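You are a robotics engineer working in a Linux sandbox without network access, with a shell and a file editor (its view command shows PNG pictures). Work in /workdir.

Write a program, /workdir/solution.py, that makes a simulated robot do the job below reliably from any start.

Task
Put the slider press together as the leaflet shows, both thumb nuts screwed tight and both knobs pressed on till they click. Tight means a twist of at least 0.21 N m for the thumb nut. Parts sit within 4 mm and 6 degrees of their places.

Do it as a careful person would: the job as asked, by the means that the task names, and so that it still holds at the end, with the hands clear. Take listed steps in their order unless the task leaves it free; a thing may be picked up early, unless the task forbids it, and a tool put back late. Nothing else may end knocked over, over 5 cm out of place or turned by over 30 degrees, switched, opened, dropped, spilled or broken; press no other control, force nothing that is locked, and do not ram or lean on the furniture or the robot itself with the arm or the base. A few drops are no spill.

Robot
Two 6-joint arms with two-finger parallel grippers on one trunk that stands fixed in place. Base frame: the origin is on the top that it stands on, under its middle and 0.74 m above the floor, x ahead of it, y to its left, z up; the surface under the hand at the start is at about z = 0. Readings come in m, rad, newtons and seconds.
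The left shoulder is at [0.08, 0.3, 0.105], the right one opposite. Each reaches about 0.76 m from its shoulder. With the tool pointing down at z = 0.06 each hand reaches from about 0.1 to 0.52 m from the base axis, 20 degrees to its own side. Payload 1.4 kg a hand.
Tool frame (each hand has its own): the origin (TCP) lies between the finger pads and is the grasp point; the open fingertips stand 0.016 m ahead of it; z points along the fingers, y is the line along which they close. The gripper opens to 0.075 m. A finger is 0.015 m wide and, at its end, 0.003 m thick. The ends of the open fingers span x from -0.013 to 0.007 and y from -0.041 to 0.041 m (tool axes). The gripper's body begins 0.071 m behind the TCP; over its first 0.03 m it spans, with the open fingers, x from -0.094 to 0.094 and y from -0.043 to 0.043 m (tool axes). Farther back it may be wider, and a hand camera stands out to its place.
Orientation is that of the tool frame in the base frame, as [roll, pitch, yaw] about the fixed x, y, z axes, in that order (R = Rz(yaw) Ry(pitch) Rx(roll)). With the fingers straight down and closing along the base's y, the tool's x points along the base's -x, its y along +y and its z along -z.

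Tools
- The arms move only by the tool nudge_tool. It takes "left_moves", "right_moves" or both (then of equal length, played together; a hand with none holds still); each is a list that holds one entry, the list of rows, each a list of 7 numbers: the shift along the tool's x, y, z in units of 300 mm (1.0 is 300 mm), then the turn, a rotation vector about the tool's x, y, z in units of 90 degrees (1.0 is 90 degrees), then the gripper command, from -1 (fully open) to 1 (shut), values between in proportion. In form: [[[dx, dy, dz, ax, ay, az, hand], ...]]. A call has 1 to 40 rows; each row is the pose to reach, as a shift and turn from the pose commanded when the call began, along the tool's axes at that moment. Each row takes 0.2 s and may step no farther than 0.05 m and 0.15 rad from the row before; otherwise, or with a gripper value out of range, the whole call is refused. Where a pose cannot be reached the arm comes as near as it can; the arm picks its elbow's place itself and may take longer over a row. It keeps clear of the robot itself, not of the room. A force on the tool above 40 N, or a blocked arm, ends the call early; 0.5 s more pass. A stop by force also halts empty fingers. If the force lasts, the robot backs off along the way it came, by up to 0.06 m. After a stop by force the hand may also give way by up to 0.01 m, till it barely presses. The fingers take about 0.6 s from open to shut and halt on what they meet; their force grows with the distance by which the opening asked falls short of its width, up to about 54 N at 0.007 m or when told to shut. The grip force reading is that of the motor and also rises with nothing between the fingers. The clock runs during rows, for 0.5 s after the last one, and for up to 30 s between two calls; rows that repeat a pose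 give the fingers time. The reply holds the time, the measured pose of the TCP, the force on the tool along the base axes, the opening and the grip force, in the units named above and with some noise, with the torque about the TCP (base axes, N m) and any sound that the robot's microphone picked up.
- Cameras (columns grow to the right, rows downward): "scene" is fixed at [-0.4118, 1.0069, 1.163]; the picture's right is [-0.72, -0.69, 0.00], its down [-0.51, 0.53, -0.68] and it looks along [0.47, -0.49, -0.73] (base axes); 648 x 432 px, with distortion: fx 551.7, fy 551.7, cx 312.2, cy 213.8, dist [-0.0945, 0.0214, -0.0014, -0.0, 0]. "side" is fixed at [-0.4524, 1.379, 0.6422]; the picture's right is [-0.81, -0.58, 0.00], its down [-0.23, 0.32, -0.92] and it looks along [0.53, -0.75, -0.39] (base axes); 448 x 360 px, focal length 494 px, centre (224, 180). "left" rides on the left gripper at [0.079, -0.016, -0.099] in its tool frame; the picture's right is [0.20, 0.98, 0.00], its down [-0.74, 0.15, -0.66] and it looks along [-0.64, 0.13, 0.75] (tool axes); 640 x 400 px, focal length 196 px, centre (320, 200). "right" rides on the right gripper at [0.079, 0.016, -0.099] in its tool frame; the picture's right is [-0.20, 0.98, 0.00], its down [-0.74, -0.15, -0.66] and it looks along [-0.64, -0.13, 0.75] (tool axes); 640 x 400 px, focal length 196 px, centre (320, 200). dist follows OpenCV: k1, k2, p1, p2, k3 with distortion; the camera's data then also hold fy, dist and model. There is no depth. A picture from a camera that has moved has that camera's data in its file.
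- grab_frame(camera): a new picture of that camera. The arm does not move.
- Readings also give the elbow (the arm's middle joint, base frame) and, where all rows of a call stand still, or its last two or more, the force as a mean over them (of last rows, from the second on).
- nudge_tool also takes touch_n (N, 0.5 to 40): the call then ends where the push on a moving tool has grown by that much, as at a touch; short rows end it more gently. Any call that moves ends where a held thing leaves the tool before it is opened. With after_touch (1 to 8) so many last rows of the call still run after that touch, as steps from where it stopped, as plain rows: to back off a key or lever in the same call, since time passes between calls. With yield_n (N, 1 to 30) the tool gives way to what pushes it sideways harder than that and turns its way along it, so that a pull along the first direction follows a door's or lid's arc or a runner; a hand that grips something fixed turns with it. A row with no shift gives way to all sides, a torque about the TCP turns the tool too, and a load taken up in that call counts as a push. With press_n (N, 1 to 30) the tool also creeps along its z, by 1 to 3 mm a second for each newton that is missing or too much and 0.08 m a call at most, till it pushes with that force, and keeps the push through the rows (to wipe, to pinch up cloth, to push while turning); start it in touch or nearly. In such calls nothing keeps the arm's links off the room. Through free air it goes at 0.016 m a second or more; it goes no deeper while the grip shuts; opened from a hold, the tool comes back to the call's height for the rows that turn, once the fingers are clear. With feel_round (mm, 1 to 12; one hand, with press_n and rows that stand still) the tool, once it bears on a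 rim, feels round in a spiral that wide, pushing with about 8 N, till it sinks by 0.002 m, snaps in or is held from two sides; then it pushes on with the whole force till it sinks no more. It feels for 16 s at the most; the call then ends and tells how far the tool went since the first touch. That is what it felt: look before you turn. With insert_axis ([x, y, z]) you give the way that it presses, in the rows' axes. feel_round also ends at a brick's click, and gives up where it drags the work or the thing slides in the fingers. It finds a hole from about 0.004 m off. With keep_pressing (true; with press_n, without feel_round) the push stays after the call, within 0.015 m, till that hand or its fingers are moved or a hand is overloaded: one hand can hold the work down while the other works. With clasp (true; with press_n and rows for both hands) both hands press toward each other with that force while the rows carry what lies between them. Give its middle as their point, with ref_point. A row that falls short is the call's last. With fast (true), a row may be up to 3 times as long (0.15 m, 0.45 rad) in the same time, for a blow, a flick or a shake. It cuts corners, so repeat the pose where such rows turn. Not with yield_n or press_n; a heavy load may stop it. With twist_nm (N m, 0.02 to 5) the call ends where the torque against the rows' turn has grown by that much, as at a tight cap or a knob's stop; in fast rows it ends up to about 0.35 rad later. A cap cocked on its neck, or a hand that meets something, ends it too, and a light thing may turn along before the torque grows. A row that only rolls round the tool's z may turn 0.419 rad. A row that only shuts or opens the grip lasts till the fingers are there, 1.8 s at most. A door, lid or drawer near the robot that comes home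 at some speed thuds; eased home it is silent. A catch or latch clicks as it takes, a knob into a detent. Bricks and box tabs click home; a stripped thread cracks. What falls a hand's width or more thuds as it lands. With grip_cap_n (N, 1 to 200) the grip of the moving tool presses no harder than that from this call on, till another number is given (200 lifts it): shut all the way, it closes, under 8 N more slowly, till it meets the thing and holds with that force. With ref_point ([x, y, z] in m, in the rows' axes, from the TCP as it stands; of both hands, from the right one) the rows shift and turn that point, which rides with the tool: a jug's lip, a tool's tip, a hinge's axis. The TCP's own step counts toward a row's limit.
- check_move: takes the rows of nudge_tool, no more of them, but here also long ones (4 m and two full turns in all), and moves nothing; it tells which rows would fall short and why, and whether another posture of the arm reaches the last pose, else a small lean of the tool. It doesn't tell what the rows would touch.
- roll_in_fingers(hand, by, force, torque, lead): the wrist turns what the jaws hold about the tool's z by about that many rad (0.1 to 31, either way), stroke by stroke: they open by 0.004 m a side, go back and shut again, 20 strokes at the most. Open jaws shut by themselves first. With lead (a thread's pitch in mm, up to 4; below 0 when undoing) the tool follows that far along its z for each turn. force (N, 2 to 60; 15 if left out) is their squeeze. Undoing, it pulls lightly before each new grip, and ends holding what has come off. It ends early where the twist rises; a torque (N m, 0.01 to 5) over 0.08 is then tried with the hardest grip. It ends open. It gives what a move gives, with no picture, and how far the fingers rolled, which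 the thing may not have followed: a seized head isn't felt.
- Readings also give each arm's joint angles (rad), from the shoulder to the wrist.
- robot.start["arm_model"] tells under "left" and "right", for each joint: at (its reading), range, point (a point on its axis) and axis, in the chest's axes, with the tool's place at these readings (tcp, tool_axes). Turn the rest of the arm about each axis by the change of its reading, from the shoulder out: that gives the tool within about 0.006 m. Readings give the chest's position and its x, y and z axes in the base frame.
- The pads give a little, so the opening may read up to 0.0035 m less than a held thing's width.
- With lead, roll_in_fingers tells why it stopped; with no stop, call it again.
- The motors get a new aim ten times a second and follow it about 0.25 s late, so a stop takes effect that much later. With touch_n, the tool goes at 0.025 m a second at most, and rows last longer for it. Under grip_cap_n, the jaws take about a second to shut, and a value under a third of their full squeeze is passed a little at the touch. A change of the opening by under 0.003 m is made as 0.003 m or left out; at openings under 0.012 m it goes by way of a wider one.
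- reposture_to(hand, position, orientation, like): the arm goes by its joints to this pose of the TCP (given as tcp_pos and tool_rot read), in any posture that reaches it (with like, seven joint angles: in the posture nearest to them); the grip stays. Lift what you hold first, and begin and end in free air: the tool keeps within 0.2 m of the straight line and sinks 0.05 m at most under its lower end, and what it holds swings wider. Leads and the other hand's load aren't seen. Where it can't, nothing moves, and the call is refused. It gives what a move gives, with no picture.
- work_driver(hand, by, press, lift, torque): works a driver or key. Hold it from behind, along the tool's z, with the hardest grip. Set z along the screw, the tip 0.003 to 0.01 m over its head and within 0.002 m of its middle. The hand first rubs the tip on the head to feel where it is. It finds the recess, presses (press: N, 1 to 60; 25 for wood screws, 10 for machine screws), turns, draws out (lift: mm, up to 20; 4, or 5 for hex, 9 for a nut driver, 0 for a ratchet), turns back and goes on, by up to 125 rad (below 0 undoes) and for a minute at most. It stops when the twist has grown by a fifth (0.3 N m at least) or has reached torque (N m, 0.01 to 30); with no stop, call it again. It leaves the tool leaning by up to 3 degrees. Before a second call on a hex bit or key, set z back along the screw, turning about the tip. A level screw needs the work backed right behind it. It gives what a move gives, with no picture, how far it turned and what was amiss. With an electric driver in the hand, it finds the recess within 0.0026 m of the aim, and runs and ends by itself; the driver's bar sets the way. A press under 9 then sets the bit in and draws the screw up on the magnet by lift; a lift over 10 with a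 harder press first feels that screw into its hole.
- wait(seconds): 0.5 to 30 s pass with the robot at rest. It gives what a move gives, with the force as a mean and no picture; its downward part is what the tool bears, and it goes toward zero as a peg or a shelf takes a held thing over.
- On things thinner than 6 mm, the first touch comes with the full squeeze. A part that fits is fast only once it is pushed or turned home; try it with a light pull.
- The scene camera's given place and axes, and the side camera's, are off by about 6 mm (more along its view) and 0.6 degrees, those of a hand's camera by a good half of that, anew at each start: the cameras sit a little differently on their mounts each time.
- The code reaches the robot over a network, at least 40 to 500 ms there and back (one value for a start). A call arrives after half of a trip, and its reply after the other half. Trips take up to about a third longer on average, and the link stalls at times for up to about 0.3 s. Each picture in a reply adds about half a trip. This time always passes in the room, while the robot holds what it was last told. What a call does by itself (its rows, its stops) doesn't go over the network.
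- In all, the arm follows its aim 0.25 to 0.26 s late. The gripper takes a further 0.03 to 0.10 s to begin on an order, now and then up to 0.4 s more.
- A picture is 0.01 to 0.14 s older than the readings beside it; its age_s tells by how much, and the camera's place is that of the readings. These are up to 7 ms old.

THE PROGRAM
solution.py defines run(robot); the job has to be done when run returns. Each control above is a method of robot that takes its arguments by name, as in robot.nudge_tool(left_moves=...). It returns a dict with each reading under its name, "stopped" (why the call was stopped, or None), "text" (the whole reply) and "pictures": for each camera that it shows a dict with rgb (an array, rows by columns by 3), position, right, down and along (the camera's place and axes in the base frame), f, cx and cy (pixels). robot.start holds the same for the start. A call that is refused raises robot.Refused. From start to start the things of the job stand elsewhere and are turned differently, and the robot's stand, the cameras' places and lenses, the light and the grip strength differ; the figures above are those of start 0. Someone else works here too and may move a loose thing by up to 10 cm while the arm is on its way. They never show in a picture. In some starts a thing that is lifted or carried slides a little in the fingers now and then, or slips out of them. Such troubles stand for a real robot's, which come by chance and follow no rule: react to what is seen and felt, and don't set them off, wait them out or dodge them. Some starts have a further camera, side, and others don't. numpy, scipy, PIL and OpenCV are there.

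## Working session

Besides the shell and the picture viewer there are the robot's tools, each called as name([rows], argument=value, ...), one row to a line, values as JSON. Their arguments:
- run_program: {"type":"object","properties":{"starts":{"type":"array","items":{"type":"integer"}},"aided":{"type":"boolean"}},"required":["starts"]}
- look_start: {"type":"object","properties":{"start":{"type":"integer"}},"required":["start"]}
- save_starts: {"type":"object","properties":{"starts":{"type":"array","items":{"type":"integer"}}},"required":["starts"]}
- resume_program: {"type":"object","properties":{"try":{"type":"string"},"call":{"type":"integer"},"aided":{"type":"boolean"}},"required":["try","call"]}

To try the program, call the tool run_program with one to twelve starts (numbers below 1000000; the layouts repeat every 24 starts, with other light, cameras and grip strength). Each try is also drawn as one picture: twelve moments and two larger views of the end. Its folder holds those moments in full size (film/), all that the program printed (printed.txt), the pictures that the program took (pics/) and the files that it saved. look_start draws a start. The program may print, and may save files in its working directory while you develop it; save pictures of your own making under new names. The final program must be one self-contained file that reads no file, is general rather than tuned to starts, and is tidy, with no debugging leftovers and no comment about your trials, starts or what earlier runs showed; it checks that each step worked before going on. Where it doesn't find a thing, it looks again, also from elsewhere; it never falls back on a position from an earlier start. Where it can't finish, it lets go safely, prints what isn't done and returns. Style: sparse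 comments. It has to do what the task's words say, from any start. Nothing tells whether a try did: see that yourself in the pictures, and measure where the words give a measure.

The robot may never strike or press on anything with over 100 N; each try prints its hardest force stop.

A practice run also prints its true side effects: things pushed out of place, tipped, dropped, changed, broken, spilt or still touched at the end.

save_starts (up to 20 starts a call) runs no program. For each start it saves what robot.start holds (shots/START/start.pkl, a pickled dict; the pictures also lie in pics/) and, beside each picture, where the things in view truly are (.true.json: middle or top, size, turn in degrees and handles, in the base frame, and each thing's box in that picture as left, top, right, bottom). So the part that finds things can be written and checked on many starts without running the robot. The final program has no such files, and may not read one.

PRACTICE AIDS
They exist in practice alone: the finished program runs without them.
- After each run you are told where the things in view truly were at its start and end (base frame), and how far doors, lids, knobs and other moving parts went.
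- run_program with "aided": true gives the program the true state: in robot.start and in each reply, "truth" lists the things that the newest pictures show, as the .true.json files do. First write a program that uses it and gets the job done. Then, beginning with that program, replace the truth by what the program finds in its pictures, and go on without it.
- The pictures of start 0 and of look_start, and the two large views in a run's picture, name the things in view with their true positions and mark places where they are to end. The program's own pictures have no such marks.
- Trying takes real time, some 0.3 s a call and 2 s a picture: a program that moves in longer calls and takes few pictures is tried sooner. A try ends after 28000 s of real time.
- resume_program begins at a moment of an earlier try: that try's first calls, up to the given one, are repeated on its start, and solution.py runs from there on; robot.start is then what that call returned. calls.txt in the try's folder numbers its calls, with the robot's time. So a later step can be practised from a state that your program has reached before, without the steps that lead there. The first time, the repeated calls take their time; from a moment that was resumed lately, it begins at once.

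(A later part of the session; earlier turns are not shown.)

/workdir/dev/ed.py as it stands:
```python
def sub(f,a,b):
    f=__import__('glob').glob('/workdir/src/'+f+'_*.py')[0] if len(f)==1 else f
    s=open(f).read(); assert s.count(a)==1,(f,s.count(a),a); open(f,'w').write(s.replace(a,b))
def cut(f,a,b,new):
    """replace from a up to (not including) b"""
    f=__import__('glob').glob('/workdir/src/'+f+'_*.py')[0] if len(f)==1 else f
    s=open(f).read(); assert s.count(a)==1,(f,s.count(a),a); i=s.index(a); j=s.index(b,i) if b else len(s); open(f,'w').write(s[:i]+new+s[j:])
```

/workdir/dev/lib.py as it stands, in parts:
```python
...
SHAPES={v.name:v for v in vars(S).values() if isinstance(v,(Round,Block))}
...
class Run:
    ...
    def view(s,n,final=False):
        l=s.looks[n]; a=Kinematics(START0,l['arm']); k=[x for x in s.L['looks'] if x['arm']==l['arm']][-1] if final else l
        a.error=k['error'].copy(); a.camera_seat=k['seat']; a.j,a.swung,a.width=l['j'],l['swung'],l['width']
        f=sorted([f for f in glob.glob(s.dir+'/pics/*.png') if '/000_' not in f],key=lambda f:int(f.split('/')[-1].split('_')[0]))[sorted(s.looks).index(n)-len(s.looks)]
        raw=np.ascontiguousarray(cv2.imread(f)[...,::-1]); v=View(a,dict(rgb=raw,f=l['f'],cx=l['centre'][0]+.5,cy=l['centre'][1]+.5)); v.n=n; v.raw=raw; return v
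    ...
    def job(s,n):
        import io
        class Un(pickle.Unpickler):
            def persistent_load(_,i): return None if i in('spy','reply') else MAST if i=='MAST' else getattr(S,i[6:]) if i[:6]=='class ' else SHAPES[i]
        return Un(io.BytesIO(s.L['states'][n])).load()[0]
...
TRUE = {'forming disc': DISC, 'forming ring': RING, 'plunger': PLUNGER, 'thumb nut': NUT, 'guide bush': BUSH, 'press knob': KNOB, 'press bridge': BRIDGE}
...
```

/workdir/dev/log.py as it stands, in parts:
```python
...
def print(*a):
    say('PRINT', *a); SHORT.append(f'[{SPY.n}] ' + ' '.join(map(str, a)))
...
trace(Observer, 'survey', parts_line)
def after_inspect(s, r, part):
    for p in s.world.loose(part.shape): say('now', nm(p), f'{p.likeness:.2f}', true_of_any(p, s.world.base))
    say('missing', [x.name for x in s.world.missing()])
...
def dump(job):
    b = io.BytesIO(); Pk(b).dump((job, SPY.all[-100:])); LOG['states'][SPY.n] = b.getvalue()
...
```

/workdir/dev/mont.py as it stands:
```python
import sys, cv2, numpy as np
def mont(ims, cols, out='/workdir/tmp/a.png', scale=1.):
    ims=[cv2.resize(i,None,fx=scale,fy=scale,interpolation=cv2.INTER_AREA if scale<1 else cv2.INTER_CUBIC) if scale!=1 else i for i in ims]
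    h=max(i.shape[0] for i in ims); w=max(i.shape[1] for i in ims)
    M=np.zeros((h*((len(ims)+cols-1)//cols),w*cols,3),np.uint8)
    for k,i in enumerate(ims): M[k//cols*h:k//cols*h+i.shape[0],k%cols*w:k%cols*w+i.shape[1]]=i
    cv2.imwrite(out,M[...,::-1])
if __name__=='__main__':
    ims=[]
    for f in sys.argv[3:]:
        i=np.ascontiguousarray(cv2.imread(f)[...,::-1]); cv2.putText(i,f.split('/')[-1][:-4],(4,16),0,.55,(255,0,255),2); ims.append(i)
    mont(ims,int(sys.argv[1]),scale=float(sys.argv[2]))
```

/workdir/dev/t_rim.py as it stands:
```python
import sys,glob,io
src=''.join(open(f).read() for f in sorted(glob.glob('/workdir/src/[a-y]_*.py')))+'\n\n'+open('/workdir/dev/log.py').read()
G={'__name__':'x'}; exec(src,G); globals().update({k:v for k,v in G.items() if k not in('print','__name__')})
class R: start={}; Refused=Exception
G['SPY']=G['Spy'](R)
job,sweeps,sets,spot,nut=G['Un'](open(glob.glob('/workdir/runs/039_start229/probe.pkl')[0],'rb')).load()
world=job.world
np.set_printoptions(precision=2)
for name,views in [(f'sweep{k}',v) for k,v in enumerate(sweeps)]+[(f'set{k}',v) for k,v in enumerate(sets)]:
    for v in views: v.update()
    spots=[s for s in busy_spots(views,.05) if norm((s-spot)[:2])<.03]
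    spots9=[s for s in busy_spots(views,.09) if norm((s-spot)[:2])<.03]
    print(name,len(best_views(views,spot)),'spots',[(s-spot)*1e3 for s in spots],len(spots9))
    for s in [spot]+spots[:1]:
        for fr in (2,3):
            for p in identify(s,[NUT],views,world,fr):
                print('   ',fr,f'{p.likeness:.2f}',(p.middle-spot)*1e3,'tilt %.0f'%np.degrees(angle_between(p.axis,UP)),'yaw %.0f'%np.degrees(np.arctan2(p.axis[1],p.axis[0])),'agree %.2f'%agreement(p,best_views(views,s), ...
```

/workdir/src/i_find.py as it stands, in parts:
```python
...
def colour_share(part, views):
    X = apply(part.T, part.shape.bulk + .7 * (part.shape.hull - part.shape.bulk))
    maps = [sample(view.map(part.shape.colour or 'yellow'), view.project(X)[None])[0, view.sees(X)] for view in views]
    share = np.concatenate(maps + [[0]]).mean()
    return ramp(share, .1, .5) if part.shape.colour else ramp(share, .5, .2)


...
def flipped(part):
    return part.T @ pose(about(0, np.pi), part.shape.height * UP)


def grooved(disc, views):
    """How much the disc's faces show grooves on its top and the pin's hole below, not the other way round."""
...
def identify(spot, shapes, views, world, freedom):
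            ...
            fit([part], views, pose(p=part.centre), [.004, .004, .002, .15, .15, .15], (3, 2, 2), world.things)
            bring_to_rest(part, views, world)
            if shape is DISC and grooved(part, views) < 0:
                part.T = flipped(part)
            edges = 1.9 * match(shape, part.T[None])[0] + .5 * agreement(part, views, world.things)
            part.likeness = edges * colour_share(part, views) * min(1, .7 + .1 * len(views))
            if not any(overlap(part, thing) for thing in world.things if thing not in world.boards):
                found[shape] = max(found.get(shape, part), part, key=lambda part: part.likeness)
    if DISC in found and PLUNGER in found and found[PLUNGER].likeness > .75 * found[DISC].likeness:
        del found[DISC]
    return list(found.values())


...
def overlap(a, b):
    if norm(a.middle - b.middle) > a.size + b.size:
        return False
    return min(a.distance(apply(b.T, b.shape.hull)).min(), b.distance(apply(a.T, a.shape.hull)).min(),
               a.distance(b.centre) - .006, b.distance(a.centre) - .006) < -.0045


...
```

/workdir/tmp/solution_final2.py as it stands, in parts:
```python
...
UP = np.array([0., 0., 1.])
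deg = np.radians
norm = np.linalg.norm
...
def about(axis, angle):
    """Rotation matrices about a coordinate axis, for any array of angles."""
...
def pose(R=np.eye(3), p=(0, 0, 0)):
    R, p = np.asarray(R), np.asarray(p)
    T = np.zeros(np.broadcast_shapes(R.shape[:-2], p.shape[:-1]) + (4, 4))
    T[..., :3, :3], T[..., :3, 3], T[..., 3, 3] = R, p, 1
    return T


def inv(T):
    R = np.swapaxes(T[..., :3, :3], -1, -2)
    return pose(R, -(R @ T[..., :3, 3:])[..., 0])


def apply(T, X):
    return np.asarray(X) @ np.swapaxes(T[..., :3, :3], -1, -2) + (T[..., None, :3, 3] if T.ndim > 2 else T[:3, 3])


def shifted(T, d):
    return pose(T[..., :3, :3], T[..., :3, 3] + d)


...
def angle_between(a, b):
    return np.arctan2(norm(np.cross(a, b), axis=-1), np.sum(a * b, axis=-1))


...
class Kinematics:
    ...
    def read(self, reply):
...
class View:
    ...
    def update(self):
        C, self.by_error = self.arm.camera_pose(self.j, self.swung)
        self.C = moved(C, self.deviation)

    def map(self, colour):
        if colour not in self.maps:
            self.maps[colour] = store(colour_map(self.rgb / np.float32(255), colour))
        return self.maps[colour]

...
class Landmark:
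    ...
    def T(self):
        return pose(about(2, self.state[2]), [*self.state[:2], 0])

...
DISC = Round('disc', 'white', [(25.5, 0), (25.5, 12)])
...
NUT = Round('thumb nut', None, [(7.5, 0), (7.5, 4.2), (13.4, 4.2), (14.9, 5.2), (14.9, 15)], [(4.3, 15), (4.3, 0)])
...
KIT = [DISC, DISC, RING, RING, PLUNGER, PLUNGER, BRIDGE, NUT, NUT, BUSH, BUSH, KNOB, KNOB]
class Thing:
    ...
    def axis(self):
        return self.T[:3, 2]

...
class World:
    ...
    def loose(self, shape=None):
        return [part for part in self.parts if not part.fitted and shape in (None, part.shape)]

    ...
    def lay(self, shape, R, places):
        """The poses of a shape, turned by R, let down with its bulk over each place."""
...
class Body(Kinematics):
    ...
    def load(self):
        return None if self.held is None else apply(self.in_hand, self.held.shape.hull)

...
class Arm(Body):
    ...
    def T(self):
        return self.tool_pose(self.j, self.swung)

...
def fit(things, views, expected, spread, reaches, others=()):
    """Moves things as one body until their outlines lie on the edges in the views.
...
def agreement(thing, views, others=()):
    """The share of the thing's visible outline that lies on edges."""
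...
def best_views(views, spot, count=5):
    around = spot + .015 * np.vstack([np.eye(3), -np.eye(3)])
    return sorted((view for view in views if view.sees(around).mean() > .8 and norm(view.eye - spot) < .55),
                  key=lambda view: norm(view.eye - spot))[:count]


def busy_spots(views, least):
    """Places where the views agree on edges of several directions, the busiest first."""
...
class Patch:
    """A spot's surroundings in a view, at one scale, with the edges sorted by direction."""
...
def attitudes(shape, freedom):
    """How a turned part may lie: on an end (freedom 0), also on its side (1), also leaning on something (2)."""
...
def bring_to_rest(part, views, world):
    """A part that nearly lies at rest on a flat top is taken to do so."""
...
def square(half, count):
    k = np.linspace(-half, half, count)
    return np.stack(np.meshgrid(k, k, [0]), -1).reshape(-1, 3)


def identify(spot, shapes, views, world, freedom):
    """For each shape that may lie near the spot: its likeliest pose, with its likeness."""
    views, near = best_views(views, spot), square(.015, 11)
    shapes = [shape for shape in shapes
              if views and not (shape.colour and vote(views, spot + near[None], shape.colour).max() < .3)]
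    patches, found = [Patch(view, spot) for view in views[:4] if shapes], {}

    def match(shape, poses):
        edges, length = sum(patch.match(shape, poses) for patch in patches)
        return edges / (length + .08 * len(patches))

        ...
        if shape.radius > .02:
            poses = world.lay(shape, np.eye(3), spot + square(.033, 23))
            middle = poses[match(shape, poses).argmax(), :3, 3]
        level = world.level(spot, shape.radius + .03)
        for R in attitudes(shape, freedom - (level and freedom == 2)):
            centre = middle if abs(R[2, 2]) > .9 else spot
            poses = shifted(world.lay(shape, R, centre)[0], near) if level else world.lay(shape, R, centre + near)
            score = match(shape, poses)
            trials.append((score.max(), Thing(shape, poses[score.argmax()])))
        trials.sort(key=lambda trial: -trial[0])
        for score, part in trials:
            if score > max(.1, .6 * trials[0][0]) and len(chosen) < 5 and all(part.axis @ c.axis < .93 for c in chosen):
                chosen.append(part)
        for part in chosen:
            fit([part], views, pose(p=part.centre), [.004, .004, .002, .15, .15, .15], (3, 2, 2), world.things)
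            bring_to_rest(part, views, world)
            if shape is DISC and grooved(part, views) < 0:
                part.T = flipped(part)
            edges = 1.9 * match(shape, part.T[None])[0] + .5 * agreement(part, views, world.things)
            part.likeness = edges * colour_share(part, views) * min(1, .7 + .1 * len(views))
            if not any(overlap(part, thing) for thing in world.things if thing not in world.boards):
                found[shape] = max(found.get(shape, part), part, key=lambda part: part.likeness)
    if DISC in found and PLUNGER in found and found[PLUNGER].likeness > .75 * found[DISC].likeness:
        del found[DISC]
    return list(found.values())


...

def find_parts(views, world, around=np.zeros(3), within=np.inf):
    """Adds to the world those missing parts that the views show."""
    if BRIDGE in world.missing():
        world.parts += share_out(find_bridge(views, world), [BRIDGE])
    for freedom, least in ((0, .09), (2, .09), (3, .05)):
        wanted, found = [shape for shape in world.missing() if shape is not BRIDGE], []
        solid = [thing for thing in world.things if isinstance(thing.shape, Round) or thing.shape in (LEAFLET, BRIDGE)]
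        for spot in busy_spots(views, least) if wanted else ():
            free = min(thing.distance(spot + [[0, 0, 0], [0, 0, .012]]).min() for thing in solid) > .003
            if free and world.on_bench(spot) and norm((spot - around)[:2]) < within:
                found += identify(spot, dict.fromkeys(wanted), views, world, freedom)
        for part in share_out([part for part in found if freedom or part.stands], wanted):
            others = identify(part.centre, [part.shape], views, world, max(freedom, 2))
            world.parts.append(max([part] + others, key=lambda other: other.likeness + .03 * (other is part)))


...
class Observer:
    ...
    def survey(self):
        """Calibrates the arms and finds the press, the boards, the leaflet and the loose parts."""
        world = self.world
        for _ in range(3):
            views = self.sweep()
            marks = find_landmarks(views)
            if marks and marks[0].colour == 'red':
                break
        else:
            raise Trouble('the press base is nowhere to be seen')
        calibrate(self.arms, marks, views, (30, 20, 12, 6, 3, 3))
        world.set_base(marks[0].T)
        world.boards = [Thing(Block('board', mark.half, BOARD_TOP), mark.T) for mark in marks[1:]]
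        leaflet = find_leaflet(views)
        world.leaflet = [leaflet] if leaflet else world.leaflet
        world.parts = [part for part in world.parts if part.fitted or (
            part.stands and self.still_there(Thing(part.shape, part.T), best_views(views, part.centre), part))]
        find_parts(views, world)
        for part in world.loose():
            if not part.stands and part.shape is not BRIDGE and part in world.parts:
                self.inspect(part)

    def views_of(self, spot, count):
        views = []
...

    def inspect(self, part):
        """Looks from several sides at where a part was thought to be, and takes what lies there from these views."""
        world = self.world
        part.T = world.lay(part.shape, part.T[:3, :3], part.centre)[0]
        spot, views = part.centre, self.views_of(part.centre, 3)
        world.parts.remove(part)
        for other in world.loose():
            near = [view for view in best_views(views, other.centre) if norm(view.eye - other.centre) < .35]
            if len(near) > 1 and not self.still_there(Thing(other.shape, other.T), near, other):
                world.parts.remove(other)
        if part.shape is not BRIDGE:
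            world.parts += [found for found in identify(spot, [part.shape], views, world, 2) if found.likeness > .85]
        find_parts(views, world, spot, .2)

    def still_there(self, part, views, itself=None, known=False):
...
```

View /workdir/tmp/a.png

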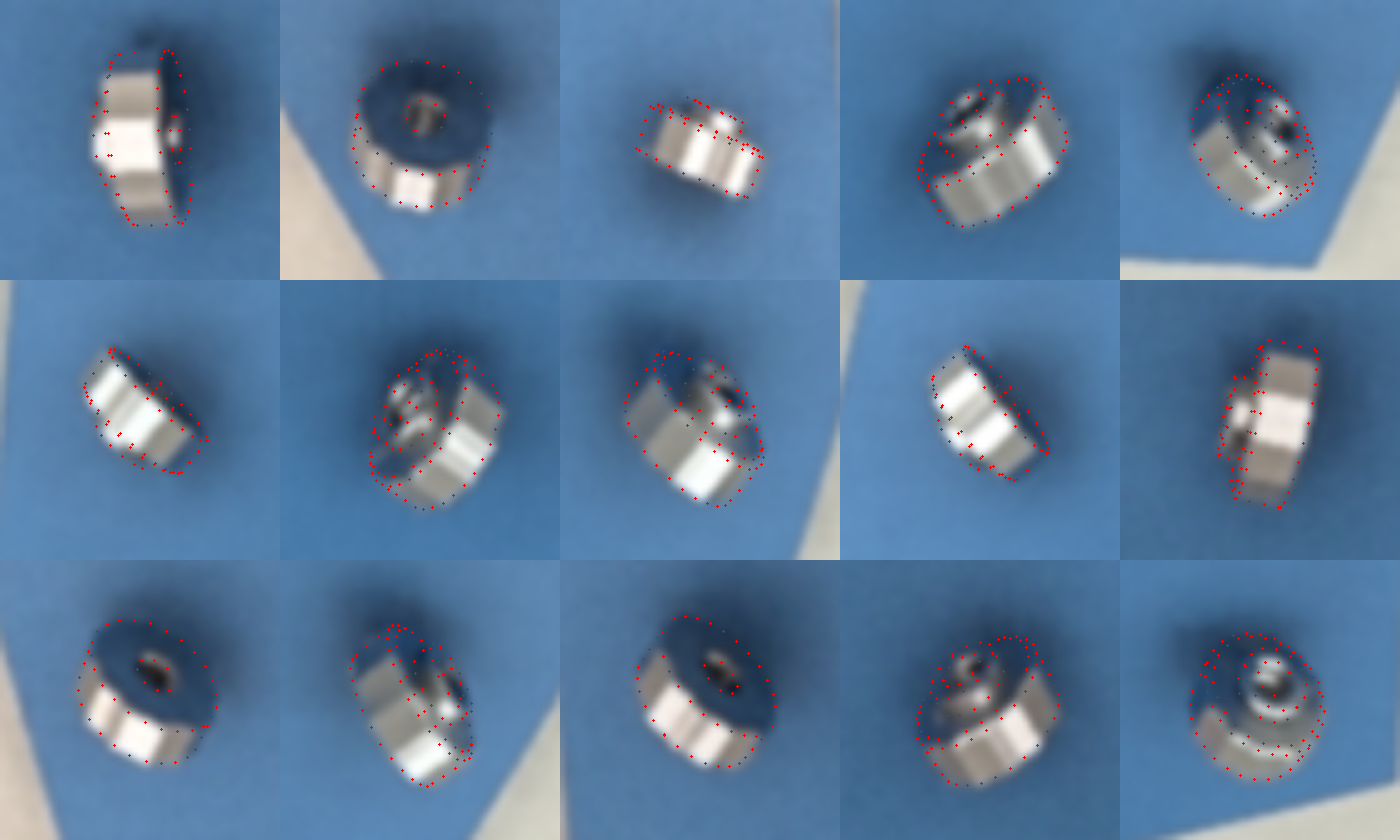

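```bash
cd /workdir/dev; cat > t_rim3.py <<'E'
exec(open('t_rim.py').read().split("for name,views in")[0])
for name,views in [(f'sweep{k}',v) for k,v in enumerate(sweeps)]+[(f'set{k}',v) for k,v in enumerate(sets)]:
    for v in views: v.update()
    s=[s for s in busy_spots(views,.09) if norm((s-spot)[:2])<.03][0]
    views=best_views(views,s); patches=[Patch(v,s) for v in views[:4]]; near=square(.015,11); shape=NUT
    def match(shape, poses):
        edges, length = sum(patch.match(shape, poses) for patch in patches)
        return edges / (length + .08 * len(patches))
    trials=[]
    for R in attitudes(shape,1):
        poses=shifted(world.lay(shape,R,s)[0],near); score=match(shape,poses); trials.append((score.max(),Thing(shape,poses[score.argmax()])))
    trials.sort(key=lambda t:-t[0]); chosen=[]
    for score,part in trials:
        if len(chosen)<12 and all(part.axis@c.axis<.93 for _,c in chosen): chosen.append((score,part))
    out=[]
    for score,part in chosen:
        fit([part], views, pose(p=part.centre), [.004, .004, .002, .15, .15, .15], (3, 2, 2), world.things)
        bring_to_rest(part, views, world)
        m,a=match(shape,part.T[None])[0],agreement(part,views,world.things)
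        tilt,yaw=np.degrees(angle_between(part.axis,UP)),np.degrees(np.arctan2(part.axis[1],part.axis[0]))
        out.append(f"{'*' if abs(tilt-90)<10 and abs(yaw-59)<15 else ''}t{tilt:.0f}y{yaw:.0f} s{score:.2f} m{m:.2f} a{a:.2f} L{1.9*m+.5*a:.2f}")
    print(name,len(trials),' | '.join(out))
E
python3 t_rim3.py; ls
```

```text
sweep0 31 t0y147 s0.23 m0.22 a0.33 L0.58 | t35y88 s0.21 m0.23 a0.34 L0.60 | t35y-134 s0.21 m0.20 a0.40 L0.59 | t35y173 s0.20 m0.20 a0.31 L0.53 | t35y-71 s0.19 m0.17 a0.28 L0.45 | t35y11 s0.18 m0.18 a0.33 L0.51 | t90y-122 s0.18 m0.19 a0.55 L0.63 | t180y54 s0.18 m0.17 a0.29 L0.47 | *t90y59 s0.17 m0.18 a0.58 L0.62 | t90y18 s0.11 m0.09 a0.31 L0.32 | t90y-36 s0.11 m0.10 a0.31 L0.34 | t90y-161 s0.11 m0.09 a0.31 L0.33
sweep1 31 t35y167 s0.22 m0.20 a0.38 L0.57 | t0y-159 s0.21 m0.21 a0.41 L0.60 | t35y-125 s0.21 m0.21 a0.47 L0.63 | t35y92 s0.19 m0.19 a0.42 L0.57 | t90y-122 s0.19 m0.19 a0.61 L0.66 | t180y-43 s0.18 m0.18 a0.38 L0.53 | *t90y58 s0.18 m0.18 a0.62 L0.64 | t35y-23 s0.17 m0.15 a0.39 L0.48 | t35y-64 s0.17 m0.16 a0.35 L0.48 | t90y-42 s0.13 m0.10 a0.33 L0.35 | t90y103 s0.12 m0.12 a0.40 L0.43 | t90y-176 s0.12 m0.11 a0.35 L0.38
set0 31 t180y-119 s0.21 m0.20 a0.30 L0.54 | t0y113 s0.21 m0.21 a0.43 L0.62 | t35y69 s0.20 m0.21 a0.35 L0.57 | t35y-170 s0.19 m0.19 a0.34 L0.52 | t35y139 s0.18 m0.20 a0.28 L0.51 | *t90y59 s0.17 m0.18 a0.64 L0.66 | t35y15 s0.16 m0.17 a0.32 L0.48 | t90y-119 s0.16 m0.16 a0.28 L0.43 | t35y-97 s0.16 m0.15 a0.32 L0.45 | t90y-33 s0.15 m0.15 a0.23 L0.41 | t90y-162 s0.12 m0.11 a0.21 L0.32 | t90y144 s0.12 m0.13 a0.30 L0.40
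set1 31 t35y-109 s0.22 m0.21 a0.33 L0.58 | t35y-168 s0.19 m0.18 a0.31 L0.49 | t0y133 s0.18 m0.19 a0.32 L0.52 | t35y3 s0.18 m0.16 a0.36 L0.49 | t90y-121 s0.17 m0.19 a0.49 L0.60 | *t90y59 s0.17 m0.16 a0.54 L0.58 | t180y-50 s0.17 m0.16 a0.34 L0.48 | t35y128 s0.16 m0.16 a0.32 L0.45 | t35y61 s0.15 m0.16 a0.43 L0.51 | t90y-84 s0.11 m0.09 a0.28 L0.32 | t90y-37 s0.11 m0.10 a0.16 L0.28 | t90y107 s0.11 m0.10 a0.20 L0.28
set2 31 t35y-122 s0.19 m0.18 a0.34 L0.51 | t0y90 s0.17 m0.17 a0.31 L0.47 | t90y-121 s0.17 m0.18 a0.46 L0.58 | t35y165 s0.16 m0.16 a0.33 L0.47 | t35y-60 s0.16 m0.16 a0.34 L0.46 | *t90y58 s0.16 m0.17 a0.51 L0.57 | t180y-112 s0.14 m0.14 a0.29 L0.41 | t35y59 s0.14 m0.13 a0.31 L0.40 | t35y7 s0.13 m0.13 a0.34 L0.43 | t90y-154 s0.11 m0.07 a0.14 L0.21 | t90y-17 s0.11 m0.10 a0.22 L0.30 | t90y155 s0.11 m0.10 a0.28 L0.33
set3 31 t180y177 s0.20 m0.19 a0.28 L0.49 | t0y-55 s0.18 m0.17 a0.28 L0.47 | *t90y60 s0.17 m0.18 a0.51 L0.61 | t90y-120 s0.16 m0.16 a0.44 L0.53 | t35y68 s0.15 m0.16 a0.29 L0.45 | t35y139 s0.15 m0.16 a0.25 L0.42 | t35y-160 s0.14 m0.14 a0.25 L0.40 | t35y-36 s0.14 m0.14 a0.25 L0.39 | t35y-103 s0.12 m0.13 a0.26 L0.38 | t90y-42 s0.12 m0.10 a0.22 L0.30 | t90y139 s0.11 m0.12 a0.23 L0.33 | t90y-85 s0.11 m0.09 a0.23 L0.28
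set4 31 t90y-123 s0.21 m0.21 a0.53 L0.66 | *t90y57 s0.19 m0.21 a0.56 L0.67 | t35y-137 s0.18 m0.18 a0.37 L0.53 | t35y168 s0.17 m0.16 a0.30 L0.46 | t0y-135 s0.17 m0.16 a0.37 L0.49 | t35y-68 s0.15 m0.16 a0.33 L0.47 | t180y133 s0.14 m0.14 a0.24 L0.38 | t35y95 s0.14 m0.14 a0.41 L0.47 | t35y15 s0.13 m0.14 a0.34 L0.43 | t90y99 s0.13 m0.12 a0.40 L0.43 | t90y-159 s0.13 m0.13 a0.31 L0.40 | t90y-79 s0.12 m0.12 a0.38 L0.41
armfit.py
ba.py
bench.py
build.py
core0.py
crops.py
dbg.py
e.py
e1.py
e10.py
e11.py
e12.py
e13.py
e2.py
e3.py
e4.py
e5.py
e6.py
e6a.py
e7.py
e8.py
e9.py
ed.py
lib.py
log.py
mem.sh
mont.py
pics.py
probe.py
r.py
t1.py
t2.py
t_b1.py
t_b2.py
t_b3.py
t_b4.py
t_b5.py
t_b96.py
t_br.py
t_cal.py
t_carve.py
t_case.py
t_cov.py
t_dim2.py
t_dim3.py
t_dim4.py
t_dim5.py
t_dims.py
t_f0.py
t_f1.py
t_f2.py
t_feat.py
t_find.py
t_foot.py
t_geo.py
t_held.py
t_hit.py
t_id.py
t_inf.py
t_ins.py
t_kin.py
t_leaf.py
t_mem.py
t_mos.py
t_plan.py
t_press.py
t_press2.py
t_prof.py
t_rim.py
t_rim2.py
t_rim3.py
t_self.py
t_self2.py
t_self3.py
t_self4.py
t_self5.py
t_self6.py
t_self7.py
t_self8.py
t_shape.py
t_tw.py
t_v.py
t_v2.py
v0.py
x_self.py
```

```bash
cd /workdir/dev; cat t_ins.py; echo ------; cat t_find.py; echo -----; cat lib.py | head -60; cat ed.py; grep -l "inspect" ../runs/*/log.txt | wc -l; nproc
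```

```text
import sys,glob,re,collections
S=collections.defaultdict(list)
for d in sorted(sum([glob.glob(f'/workdir/runs/{a}*') for a in sys.argv[1:]],[])):
    cur=None
    for l in open(d+'/log.txt'):
        p=l.split()
        if len(p)<4: continue
        if p[3]=='insert': cur=[p[-1] if p[-1]!='nut' else 'nut',0,0,d[-3:]+':'+p[0]]; last=None
        elif cur and p[3]=='settle': last='s'
        elif cur and p[3]=='SIGHT':
            if last=='s': cur[1]+=1; last='x'
            elif last: cur[2]+=1
        elif cur and p[3] in('leave','PRINT'): S[cur[0]].append(cur); cur=None
for k,v in S.items():
    c=collections.Counter(x[2] for x in v); m=min(c,key=lambda n:-c[n])
    print(k,'lowerings',sorted(c.items()),'settles mean %.1f'%(sum(x[1] for x in v)/len(v)),[(x[3],x[2]) for x in v if x[2]>m+1])
------
from lib import *
def world_of(run):
    arms,marks,views,tr=cached(run); W=World(); W.arms=arms; W.set_base(marks[0].T)
    W.boards=[Thing(Block('board',m.half,BOARD_TOP),m.T) for m in marks[1:]]
    L=find_leaflet(views); t=[t for t in tr if t['name']=='leaflet'][0]
    d=motion(pose(about(2,deg(t['yaw']+90)),[*t['c'][:2],0])@pose(p=[-.107,0,0]),L.T@inv(TO_BODY)); W.fixed.append(L)
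    return W,views,tr,d
def one(run):
    t0=time.time(); W,views,tr,d=world_of(run); t1=time.time()
    find_parts(views,W); miss=W.missing()
    out=f'{run[-2:]} leaf {(d[:2]*1e3).round()} {np.degrees(d[5]):.1f} t {t1-t0:.0f} {time.time()-t1:.0f} miss {[s.name for s in miss]} '
    for p in W.parts:
        t=min([t for t in tr if TRUE.get(t['name']) is p.shape],key=lambda t:norm(t['c']-p.middle)); sc=p.likeness; tilt=np.degrees(angle_between(p.axis,UP))
        e=1e3*norm(t['c']-p.middle)
        if 0<sc<.85 or e>2.5 or abs(tilt-t['tilt'])>2.5: out+=f"{p.shape.name[-4:]} {sc:.2f} {e:.0f}"+(f" t{tilt:.0f}/{t['tilt']}" if tilt>1.5 or t['tilt'] else '')+'; '
    pickle.dump(([(p.shape.name,p.T) for p in W.parts]),open(f'/workdir/tmp/parts_{run}.pkl','wb'))
    return out
if __name__=='__main__':
    import multiprocessing as mp
    cv2.setNumThreads(1)
    runs=[d.split('/')[-1] for d in sorted(glob.glob('/workdir/runs/02[12]*'))]+['007_start20','011']
    if sys.argv[1:]: runs=[r for r in runs if r[-2:] in sys.argv[1:]]
    with mp.Pool(2) as P:
        for o in P.imap(one,runs): print(o,flush=True)
-----
import glob,pickle,sys,time,types
import numpy as np
np.set_printoptions(precision=2,suppress=True,linewidth=220)
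src=''.join(open(f).read() for f in sorted(glob.glob('/workdir/src/[a-y]_*.py')))
open('/workdir/tmp/all.py','w').write(src)
sys.path.insert(0,'/workdir/tmp')
import all as S
from all import *
from mont import mont
import os
if os.path.exists('/workdir/tmp/a.png'): os.remove('/workdir/tmp/a.png')
def load_old(run):
    D=pickle.load(open(f'/workdir/runs/{run}/log.pkl','rb'))
    arms=[Kinematics(D['start'],h) for h in('left','right')]; views=[]
    for l in D['log']:
        a=arms[l['hand']=='right']; a.read(l['r']); views.append(View(a,l['pic']))
    for a in arms:
        c=a.camera_seat.copy(); seat_camera(a,[v for v in views if v.arm is a]); print('seat',1e3*(a.camera_seat-c)[:3,3])
    return D,arms,views

SHAPES={v.name:v for v in vars(S).values() if isinstance(v,(Round,Block))}
START0=pickle.load(open('/workdir/shots/0/start.pkl','rb'))
class Run:
    def __init__(s,name):
        s.dir=glob.glob(f'/workdir/runs/{name}*')[0]; s.L=pickle.load(open(s.dir+'/log.pkl','rb')); s.looks={l['n']:l for l in s.L['looks']}
    def view(s,n,final=False):
        l=s.looks[n]; a=Kinematics(START0,l['arm']); k=[x for x in s.L['looks'] if x['arm']==l['arm']][-1] if final else l
        a.error=k['error'].copy(); a.camera_seat=k['seat']; a.j,a.swung,a.width=l['j'],l['swung'],l['width']
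        f=sorted([f for f in glob.glob(s.dir+'/pics/*.png') if '/000_' not in f],key=lambda f:int(f.split('/')[-1].split('_')[0]))[sorted(s.looks).index(n)-len(s.looks)]
        raw=np.ascontiguousarray(cv2.imread(f)[...,::-1]); v=View(a,dict(rgb=raw,f=l['f'],cx=l['centre'][0]+.5,cy=l['centre'][1]+.5)); v.n=n; v.raw=raw; return v
    def things(s,n): return [Thing(SHAPES[a],T) for a,T,_ in s.looks[n]['things'] if a in SHAPES]
    def job(s,n):
        import io
        class Un(pickle.Unpickler):
            def persistent_load(_,i): return None if i in('spy','reply') else MAST if i=='MAST' else getattr(S,i[6:]) if i[:6]=='class ' else SHAPES[i]
        return Un(io.BytesIO(s.L['states'][n])).load()[0]
    def fits(s,n): return [f for f in s.L['fits'] if n in f['n']]
def crop(v,c,h,things=(),size=420,step=.002,gamma=1,hide=True):
    d=norm(c-v.eye); z=(c-v.eye)/d; x=unit(np.cross(z,v.C[:3,1])); y=np.cross(z,x); q=np.linspace(-h,h,size)
    if np.abs(v.C[2,2])<.7 or v.eye[2]>0: x=unit(np.cross(z,UP)); y=np.cross(z,x)
    else: x=unit(np.cross(z,-UP)); y=np.cross(z,x)
    im=cv2.remap(v.raw,*v.project(c+q[None,:,None]*x+q[:,None,None]*y).astype(np.float32).transpose(2,0,1),cv2.INTER_CUBIC)
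    im=(255*(im/255)**gamma).astype(np.uint8)
    for t in things:
        X,m=t.shape.outline(apply(inv(t.T),v.eye)); W=apply(t.T,X)
        if hide:
            ok=v.sees(W)
            for o in things:
                if o is not t: ok&=~o.hides(W,v.eye)
            W=W[ok]
        W=W-v.eye; W=W/(W@z)[:,None]*d
        for a,b in np.c_[W@x,W@y]/h*(size-1)/2+(size-1)/2:
            if abs(a)<3e3 and abs(b)<3e3: cv2.circle(im,(int(round(a)),int(round(b))),1,(0,255,0),-1)
    cv2.putText(im,str(getattr(v,'n','')),(4,16),0,.55,(255,0,255),2)
    return im
def show_fit(R,n,k,h=None,c=None,**kw):
    v=R.view(n); f=R.fits(n)[k]; v.C=f['C'][f['n'].index(n)]; th=[Thing(SHAPES[a],T) for a,_,T in f['things']]
    return crop(v,th[0].middle if c is None else apply(th[0].T,c),h or 1.3*max(th[0].shape.radius,th[0].shape.height/2),th,**kw)
TRUE = {'forming disc': DISC, 'forming ring': RING, 'plunger': PLUNGER, 'thumb nut': NUT, 'guide bush': BUSH, 'press knob': KNOB, 'press bridge': BRIDGE}
def survey_data(run):
def sub(f,a,b):
    f=__import__('glob').glob('/workdir/src/'+f+'_*.py')[0] if len(f)==1 else f
    s=open(f).read(); assert s.count(a)==1,(f,s.count(a),a); open(f,'w').write(s.replace(a,b))
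def cut(f,a,b,new):
    """replace from a up to (not including) b"""
    f=__import__('glob').glob('/workdir/src/'+f+'_*.py')[0] if len(f)==1 else f
    s=open(f).read(); assert s.count(a)==1,(f,s.count(a),a); i=s.index(a); j=s.index(b,i) if b else len(s); open(f,'w').write(s[:i]+new+s[j:])
43
2
```

```bash
cd /workdir/dev; cat > t_case2.py <<'E'
import glob,re
def cases():
    out=[]
    for f in sorted(glob.glob('/workdir/runs/0[23]*/log.txt')):
        run=f.split('/')[-2]
        if int(run[:3])<26: continue
        L=open(f).read().split('\n'); ctx=''
        for i,l in enumerate(L):
            p=l.split()
            if len(p)<4: continue
            if p[3] in('put_down','recover','survey'): ctx=p[3]
            if p[3]=='inspect':
                res=[]
                for m in L[i+1:]:
                    q=m.split()
                    if len(q)>3 and q[3]=='now': res.append(' '.join(q[4:]))
                    if len(q)>3 and q[3]=='missing': res.append(' '.join(q[3:])); end=int(q[0]); break
                else: continue
                out.append((run,int(p[0]),end,ctx,' '.join(p[4:]),res))
    return out
if __name__=='__main__':
    C=cases(); print(len(C))
    import collections
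    print(collections.Counter((c[3],c[4].split('@')[0]) for c in C))
    for c in C:
        if c[3]=='put_down' or c[5][-1]!='missing []' : print(c[0],c[1],c[3],c[4],[re.sub(r'@\[.*?\]',' ',r)[:70] for r in c[5]])
E
python3 t_case2.py | cut -c1-230
```

```text
86
Counter({('put_down', 'knob'): 9, ('survey', 'knob'): 8, ('put_down', 'bush'): 8, ('survey', 'thumb nut'): 8, ('survey', 'plunger'): 7, ('recover', 'disc'): 7, ('recover', 'ring'): 7, ('survey', 'ring'): 6, ('recover', 'bridge'): 
027_start144 853 put_down knob@[200. -60. 25.6]t98 ['knob t75 0.68 true-est [1.7 2.9 1.1] t74', 'missing []']
027_start146 694 put_down bush@[240. 520. 13.6]t69 ['bush t69 0.78 true-est [-0.2 -0. -0.2] t70', 'missing []']
027_start146 813 put_down knob@[320. 20. 24.3]t75 ['knob t90 0.82 true-est [-1.6 -0.4 0.1] t90', 'missing []']
027_start147 920 put_down knob@[ 440. -300. 24.6]t90 ['knob t75 0.77 true-est [-0.1 0.9 0.7] t74', 'missing []']
027_start153 122 put_down disc@[560. 680. 12.3]t15 ['disc t0 0.85 true-est [ 0.4 -2. 0.9] t0', 'missing []']
027_start153 750 put_down bush@[340. 560. 22.]t90 ['bush t69 0.88 true-est [ 0.8 -0.1 1. ] t70', 'missing []']
027_start160 618 put_down bush@[320. 220. 22.]t90 ['bush t180 0.84 true-est [-1. 0.4 0.2] t180', 'bush t69 0.88 true-est [-0.4 -1. 1.4] t70', 'missing []']
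027_start160 695 put_down bush@[440. 300. 22.]t90 ['bush t69 0.86 true-est [-0.2 -0.1 0.8] t70', 'missing []']
027_start160 814 put_down knob@[ 340. -320. 24.3]t75 ['knob t75 0.89 true-est [-0.6 -1.8 1.6] t74', 'missing []']
027_start165 221 put_down ring@[160. 560. 29.9]t90 ['ring t90 0.92 true-est [-0. -1.1 1.3] t90', 'missing []']
027_start165 824 put_down bush@[380. 500. 22.]t90 ['bush t69 0.80 true-est [ 18.5 207.8 -8.3] t180', 'missing []']
027_start165 984 put_down knob@[200. -60. 16.6]t90 ['knob t75 0.74 true-est [-0.4 1.9 0.5] t74', 'missing []']
032_start188 216 recover plunger@[ 152.8 -333.7 10.4]t0 ["missing ['plunger']"]
036_start172 65 survey thumb nut@[ 593. -142.8 9.3]t0 ['thumb nut t0 1.05 true-est [-0.3 0.4 0.9] t0', "missing ['thumb nut']"]
036_start192 797 put_down knob@[200. -60. 24.6]t90 ['knob t75 0.69 true-est [2.2 2.7 1.3] t74', 'missing []']
036_start194 701 put_down bush@[240. 520. 13.6]t69 ['bush t69 0.83 true-est [-0.8 -0.7 -0.3] t71', 'missing []']
036_start194 818 put_down knob@[320. 20. 24.3]t75 ['knob t90 0.72 true-est [ 0.8 2.3 -0.1] t90', 'missing []']
036_start195 824 put_down knob@[ 440. -300. 24.6]t90 ['knob t75 0.76 true-est [0.2 2.5 0.9] t74', 'missing []']
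036_start208 73 survey knob@[ 358.7 -201.1 16.6]t75 ['knob t0 0.87 true-est [1.4 0.3 0.6] t0', "missing ['knob']"]
036_start208 141 survey knob@[ 358.8 -201.3 16.3]t75 ['knob t0 0.87 true-est [1.4 0.2 0.6] t0', "missing ['knob']"]
036_start208 387 recover thumb nut@[ 237.1 -162.6 9.1]t0 ['thumb nut t0 0.86 true-est [1. 0.8 0.6] t0', 'thumb nut t0 0.81 true-est [1.1 0.3 0.9] t0', "missing ['knob']"]
036_start208 460 survey knob@[ 359. -200.8 16.2]t75 ['knob t0 0.87 true-est [1.7 0.6 0.6] t0', "missing ['knob']"]
036_start208 796 put_down bush@[320. 220. 22.]t90 ['bush t180 0.96 true-est [-0.6 0.2 -0. ] t180', 'bush t69 0.85 true-est [ 0.8 -0.7 0.7] t70', "missing ['knob']"]
036_start208 966 put_down bush@[440. 300. 22.]t90 ['bush t69 0.87 true-est [-0.4 0.2 1.3] t70', 'missing []']
036_start208 1085 put_down knob@[ 340. -320. 24.3]t75 ['knob t75 0.72 true-est [-0.2 -1.6 0.9] t74', 'missing []']
```

```bash
cd /workdir/dev; cp -r ../src ../tmp/src_final2; cat > t_reg.py <<'E'
from lib import *
from t_case2 import cases
import inspect as I, re, itertools
def do(group):
    run,cs=group; R=Run(run); out=[]
    for _,n0,n1,ctx,name,res in cs:
        try:
            ns=[n for n in sorted(R.looks) if n0<n<=n1]
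            if not ns: continue
            st=sorted(R.L['states']); job=R.job(max([s for s in st if s<=n0] or st[:1])); W=job.world
            l=R.looks[ns[0]]; shape=SHAPES[name.split('@')[0]]; c=np.array(re.findall(r'-?[\d.]+',name.split('@')[1].split(']')[0]),float)/1e3
            W.parts=[Thing(SHAPES[a],T) for a,T,_ in l['things'] if a in SHAPES and SHAPES[a] in KIT]
            part=min([p for p in W.parts if p.shape is shape],key=lambda p:norm((p.centre-c)[:2]))
            for p in W.parts: p.fitted=p is not part and np.all(np.abs(apply(inv(W.base),p.centre)[:2])<[.03,.12])
            views=[R.view(n) for n in ns]; job.views_of=lambda *a:views; before=[p for p in W.parts if p is not part]; t0=time.process_time()
            job.inspect(part,*([ctx=='put_down'] if 'laid' in I.signature(job.inspect).parameters else []))
            tr=[t for n in ns for t in R.looks[n]['truth'] if TRUE.get(t['name']) is shape and norm((t['centre']-c)[:2])<.15]
            new=[(p.shape.name,p.centre,p.axis,p.likeness,min([(norm(t['centre']-p.middle),t['tilt']) for t in tr] or [None])) for p in W.parts if p not in before]
            out.append((run,n0,ctx,name,new,time.process_time()-t0))
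        except Exception as e: print(run,n0,'ERR',repr(e)[:100])
    return out
if __name__=='__main__':
    import multiprocessing as mp
    cv2.setNumThreads(1)
    G=[(k,list(v)) for k,v in itertools.groupby(cases(),lambda c:c[0])]
    with mp.Pool(2) as P: out=sum(P.map(do,G,1),[])
    pickle.dump(out,open(f'/workdir/tmp/reg_{sys.argv[1]}.pkl','wb')); print(len(out),'cases, cpu mean %.1f max %.1f'%(np.mean([o[5] for o in out]),max(o[5] for o in out)))
E
time OMP_NUM_THREADS=1 python3 t_reg.py v0
```

```text
027_start144 66 ERR IndexError('list index out of range')
027_start144 107 ERR IndexError('list index out of range')
027_start144 822 ERR IndexError('list index out of range')
027_start144 853 ERR IndexError('list index out of range')
027_start147 65 ERR IndexError('list index out of range')
027_start147 226 ERR IndexError('list index out of range')
027_start147 920 ERR IndexError('list index out of range')
027_start154 64 ERR IndexError('list index out of range')
027_start160 66 ERR IndexError('list index out of range')
027_start160 618 ERR IndexError('list index out of range')
027_start160 695 ERR IndexError('list index out of range')
027_start160 814 ERR IndexError('list index out of range')
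027_start165 66 ERR IndexError('list index out of range')
027_start165 74 ERR IndexError('list index out of range')
027_start165 121 ERR IndexError('list index out of range')
027_start165 169 ERR IndexError('list index out of range')
027_start165 221 ERR IndexError('list index out of range')
027_start165 360 ERR IndexError('list index out of range')
027_start165 405 ERR IndexError('list index out of range')
027_start165 824 ERR IndexError('list index out of range')
027_start165 925 ERR IndexError('list index out of range')
027_start165 949 ERR IndexError('list index out of range')
027_start165 984 ERR IndexError('list index out of range')
027_start146 65 ERR IndexError('list index out of range')
027_start146 77 ERR IndexError('list index out of range')
027_start146 85 ERR IndexError('list index out of range')
027_start146 178 ERR IndexError('list index out of range')
027_start146 189 ERR IndexError('list index out of range')
027_start146 694 ERR IndexError('list index out of range')
027_start146 813 ERR IndexError('list index out of range')
027_start153 65 ERR IndexError('list index out of range')
027_start153 72 ERR IndexError('list index out of range')
027_start153 122 ERR IndexError('list index out of range')
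027_start153 257 ERR IndexError('list index out of range')
027_start153 537 ERR IndexError('list index out of range')
027_start153 750 ERR IndexError('list index out of range')
027_start159 66 ERR IndexError('list index out of range')
027_start159 696 ERR IndexError('list index out of range')
027_start162 66 ERR IndexError('list index out of range')
027_start166 65 ERR IndexError('list index out of range')
027_start166 72 ERR IndexError('list index out of range')
44 cases, cpu mean 3.3 max 19.0
real	1m51.011s
user	2m29.278s
sys	0m0.646s
```

```bash
cd /workdir/dev; cat > e.py <<'E'
from ed import *
sub('i','''def identify(spot, shapes, views, world, freedom):
    """For each shape that may lie near the spot: its likeliest pose, with its likeness."""
''','''def identify(spot, shapes, views, world, freedom, laid=None):
    """For each shape that may lie near the spot: its likeliest pose, with its likeness.

    A pose like that of the part which has just been laid down is favoured.
    """
''')
sub('i','''        return edges / (length + .08 * len(patches))

''','''        return edges / (length + .08 * len(patches))

    def favour(part):
        return .12 * (laid is not None and part.shape is laid.shape and part.axis @ laid.axis > .9)

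''')
sub('i','''            trials.append((score.max(), Thing(shape, poses[score.argmax()])))
''','''            part = Thing(shape, poses[score.argmax()])
            trials.append((score.max() + favour(part) / 2, part))
''')
sub('i','''            if score > max(.1, .6 * trials[0][0]) and len(chosen) < 5 and all(part.axis @ c.axis < .93 for c in chosen):
                chosen.append(part)
        for part in chosen:
''','''            if score > max(.1, .6 * trials[0][0]) and all(part.axis @ other.axis < .93 for other in chosen):
                chosen.append(part)
        for part in chosen[:9 if shape is NUT else 5]:
''')
sub('i','''            edges = 1.9 * match(shape, part.T[None])[0] + .5 * agreement(part, views, world.things)
''','''            edges = 1.9 * match(shape, part.T[None])[0] + .5 * agreement(part, views, world.things) + favour(part)
''')
sub('i','def find_parts(views, world, around=np.zeros(3), within=np.inf):','def find_parts(views, world, around=np.zeros(3), within=np.inf, laid=None):')
sub('i','found += identify(spot, dict.fromkeys(wanted), views, world, freedom)','found += identify(spot, dict.fromkeys(wanted), views, world, freedom, laid)')
sub('i','others = identify(part.centre, [part.shape], views, world, max(freedom, 2))','others = identify(part.centre, [part.shape], views, world, max(freedom, 2), laid)')
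sub('m','def inspect(self, part):','def inspect(self, part, laid=None):')
sub('m','''            world.parts += [found for found in identify(spot, [part.shape], views, world, 2) if found.likeness > .85]
        find_parts(views, world, spot, .2)
''','''            world.parts += [found for found in identify(spot, [part.shape], views, world, 2, laid) if found.likeness > .85]
        find_parts(views, world, spot, .2, laid)
''')
sub('n','''            self.inspect(part)

    # ------------------------------------------------------------ fitting''','''            self.inspect(part, laid=part)

    # ------------------------------------------------------------ fitting''')
sub('t_reg.py',"[ctx=='put_down']","[part if ctx=='put_down' else None]")
E
python3 e.py; OMP_NUM_THREADS=1 python3 t_reg.py v1 | grep -v ERR
cat > t_cmp.py <<'E'
import pickle,sys,numpy as np
A,B=[pickle.load(open(f'/workdir/tmp/reg_{v}.pkl','rb')) for v in sys.argv[1:3]]
def s(new): return [f"{n} t{np.degrees(np.arccos(np.clip(a[2],-1,1))):.0f} L{l:.2f} "+(f'true {t[0]*1e3:.1f} t{t[1]}' if t else '') for n,c,a,l,t in new]
same=0
for a,b in zip(A,B):
    if len(a[4])==len(b[4]) and all(np.linalg.norm(p[1]-q[1])<.0005 and p[2]@q[2]>.999 for p,q in zip(a[4],b[4])): same+=1
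    else: print(a[:4],s(a[4]),'->',s(b[4]))
print('same',same,'of',len(A))
E
python3 t_cmp.py v0 v1
cat > t_rim4.py <<'E'
exec(open('t_rim.py').read().split("for name,views in")[0])
for name,views in [(f'set{k}',v) for k,v in enumerate(sets)]:
    for v in views: v.update()
    job.views_of=lambda *a:views; line=name
    for hint in (0,1,2):
        T=world.lay(NUT,about(2,deg(59+8))@about(1,np.pi/2 if hint<2 else deg(35)),spot+[.002,-.002,0])[0]
        part=Thing(NUT,T); dummies=[Thing(s,pose(p=[3,k,0])) for k,s in enumerate(KIT)]
        dummies.remove(next(d for d in dummies if d.shape is NUT))
        for d in dummies: d.fitted=True
        world.parts=dummies+[part]
        job.inspect(part,part if hint else None)
        line+=' | '+str([f'L{p.likeness:.2f} t{np.degrees(angle_between(p.axis,UP)):.0f} y{np.degrees(np.arctan2(p.axis[1],p.axis[0])):.0f} {norm(p.middle-spot)*1e3:.1f}mm' for p in world.loose()])
    print(line)
E
python3 t_rim4.py
```

```text
44 cases, cpu mean 3.0 max 18.0
same 44 of 44Traceback (most recent call last):
  File "/workdir/dev/t_rim4.py", line 11, in <module>
    job.inspect(part,part if hint else None)
    ~~~~~~~~~~~^^^^^^^^^^^^^^^^^^^^^^^^^^^^^
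  File "<string>", line 2268, in g
TypeError: after_inspect() takes 3 positional arguments but 4 were given
```

```bash
cd /workdir/dev; sed -i 's/def after_inspect(s, r, part):/def after_inspect(s, r, part, *a):/' log.py; python3 t_rim4.py
```

```text
set0 | ['L0.66 t90 y59 1.2mm'] | ['L0.78 t90 y59 1.2mm'] | ['L0.69 t35 y69 4.8mm']
set1 | ['L0.60 t90 y-121 4.8mm'] | ['L0.71 t90 y59 0.8mm'] | ['L0.64 t35 y59 4.7mm']
set2 | [] | ['L0.69 t90 y58 0.8mm'] | []
set3 | ['L0.65 t87 y-169 204.6mm'] | ['L0.73 t90 y60 0.9mm'] | ['L0.65 t87 y-169 204.6mm']
set4 | ['L0.68 t90 y-122 3.8mm'] | ['L0.80 t90 y57 1.6mm'] | ['L0.68 t90 y-122 3.8mm']
```

```bash
cd /workdir/dev; cp ../src/i_find.py ../tmp/i_find_v1.py; cat > e.py <<'E'
from ed import *
cut('i','''        for part in chosen[:9 if shape is NUT else 5]:''','''    if DISC in found''','''        ranks = {}
        for part in chosen[:9 if shape is NUT else 5]:
            fit([part], views, pose(p=part.centre), [.004, .004, .002, .15, .15, .15], (3, 2, 2), world.things)
            bring_to_rest(part, views, world)
            if shape is DISC and grooved(part, views) < 0:
                part.T = flipped(part)
            share = agreement(part, views, world.things)
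            edges = 1.9 * match(shape, part.T[None])[0] + .5 * share + favour(part)
            part.likeness = edges * colour_share(part, views) * min(1, .7 + .1 * len(views))
            if not any(overlap(part, thing) for thing in world.things if thing not in world.boards):
                ranks[part] = part.likeness + share * (shape is NUT)
        if ranks:
            found[shape] = max(ranks, key=ranks.get)
''')
E
python3 e.py; OMP_NUM_THREADS=1 python3 t_reg.py v2 | grep -v ERR; python3 t_cmp.py v0 v2; python3 t_rim4.py; sed -n 60,90p lib.py; ls ../tmp/*.pkl | wc -l; ls ../runs | cut -c1-3 | uniq | tr '\n' ' '
```

```text
44 cases, cpu mean 3.1 max 18.8
same 44 of 44
set0 | ['L0.66 t90 y59 1.2mm'] | ['L0.78 t90 y59 1.2mm'] | ['L0.66 t90 y59 1.2mm']
set1 | ['L0.60 t90 y-121 4.8mm'] | ['L0.71 t90 y59 0.8mm'] | ['L0.60 t90 y-121 4.8mm']
set2 | [] | ['L0.69 t90 y58 0.8mm'] | []
set3 | ['L0.65 t87 y-169 204.6mm'] | ['L0.73 t90 y60 0.9mm'] | ['L0.65 t87 y-169 204.6mm']
set4 | ['L0.68 t90 y57 1.6mm'] | ['L0.80 t90 y57 1.6mm'] | ['L0.68 t90 y57 1.6mm']
def survey_data(run):
    """arms, marks, views, truth (in my frame) of a run's first survey"""
    d=glob.glob(f'/workdir/runs/{run}*')[0]; D=pickle.load(open(d+'/log.pkl','rb'))
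    if 'log' in D:
        D,arms,views=load_old(d.split('/')[-1]); tr=[t for l in D['log'] for t in l['truth']]
        marks=find_landmarks(views); calibrate(arms,marks,views,(30,20,12,6,3,3))
    else:
        R=Run(run); ns=sorted(R.looks)[:26 if int(run[:3])<22 else 30]; views=[R.view(n,True) for n in ns]; arms=[views[0].arm,views[-1].arm]
        for v in views: v.arm=arms[v.arm.name=='right']
        tr=[t for n in ns for t in R.looks[n]['truth']]
        marks=find_landmarks(views); calibrate(arms,marks,views,(20,12,6,3,3))
    tr=list({(t['name'],*np.round(t['centre'],2)):t for t in tr}.values())
    B=[t for t in tr if t['name']=='press base'][0]; G=marks[0].T@inv(pose(about(2,deg(B['yaw']+90)),[*B['centre'][:2],0]))
    for t in tr: t['c']=apply(G,t['centre'])
    return arms,marks,views,tr
def cached(run):
    f=f'/workdir/tmp/sv_{run}.pkl'
    if not os.path.exists(f):
        x=survey_data(run)
        for v in x[2]: v.maps={}; v.rgb=None; v.free=v.free.astype(np.uint8)
        pickle.dump(x,open(f,'wb'))
    x=pickle.load(open(f,'rb'))
    for v in x[2]: v.rgb=store(cv2.GaussianBlur(v.raw.astype(np.float32),(0,0),.7)); v.free=store(1.*(v.free>0))
    return x
61
003 004 005 006 007 008 009 010 011 012 013 014 015 016 017 018 019 020 021 022 023 024 025 026 027 028 029 030 031 032 033 034 035 036 037 038 039 
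```

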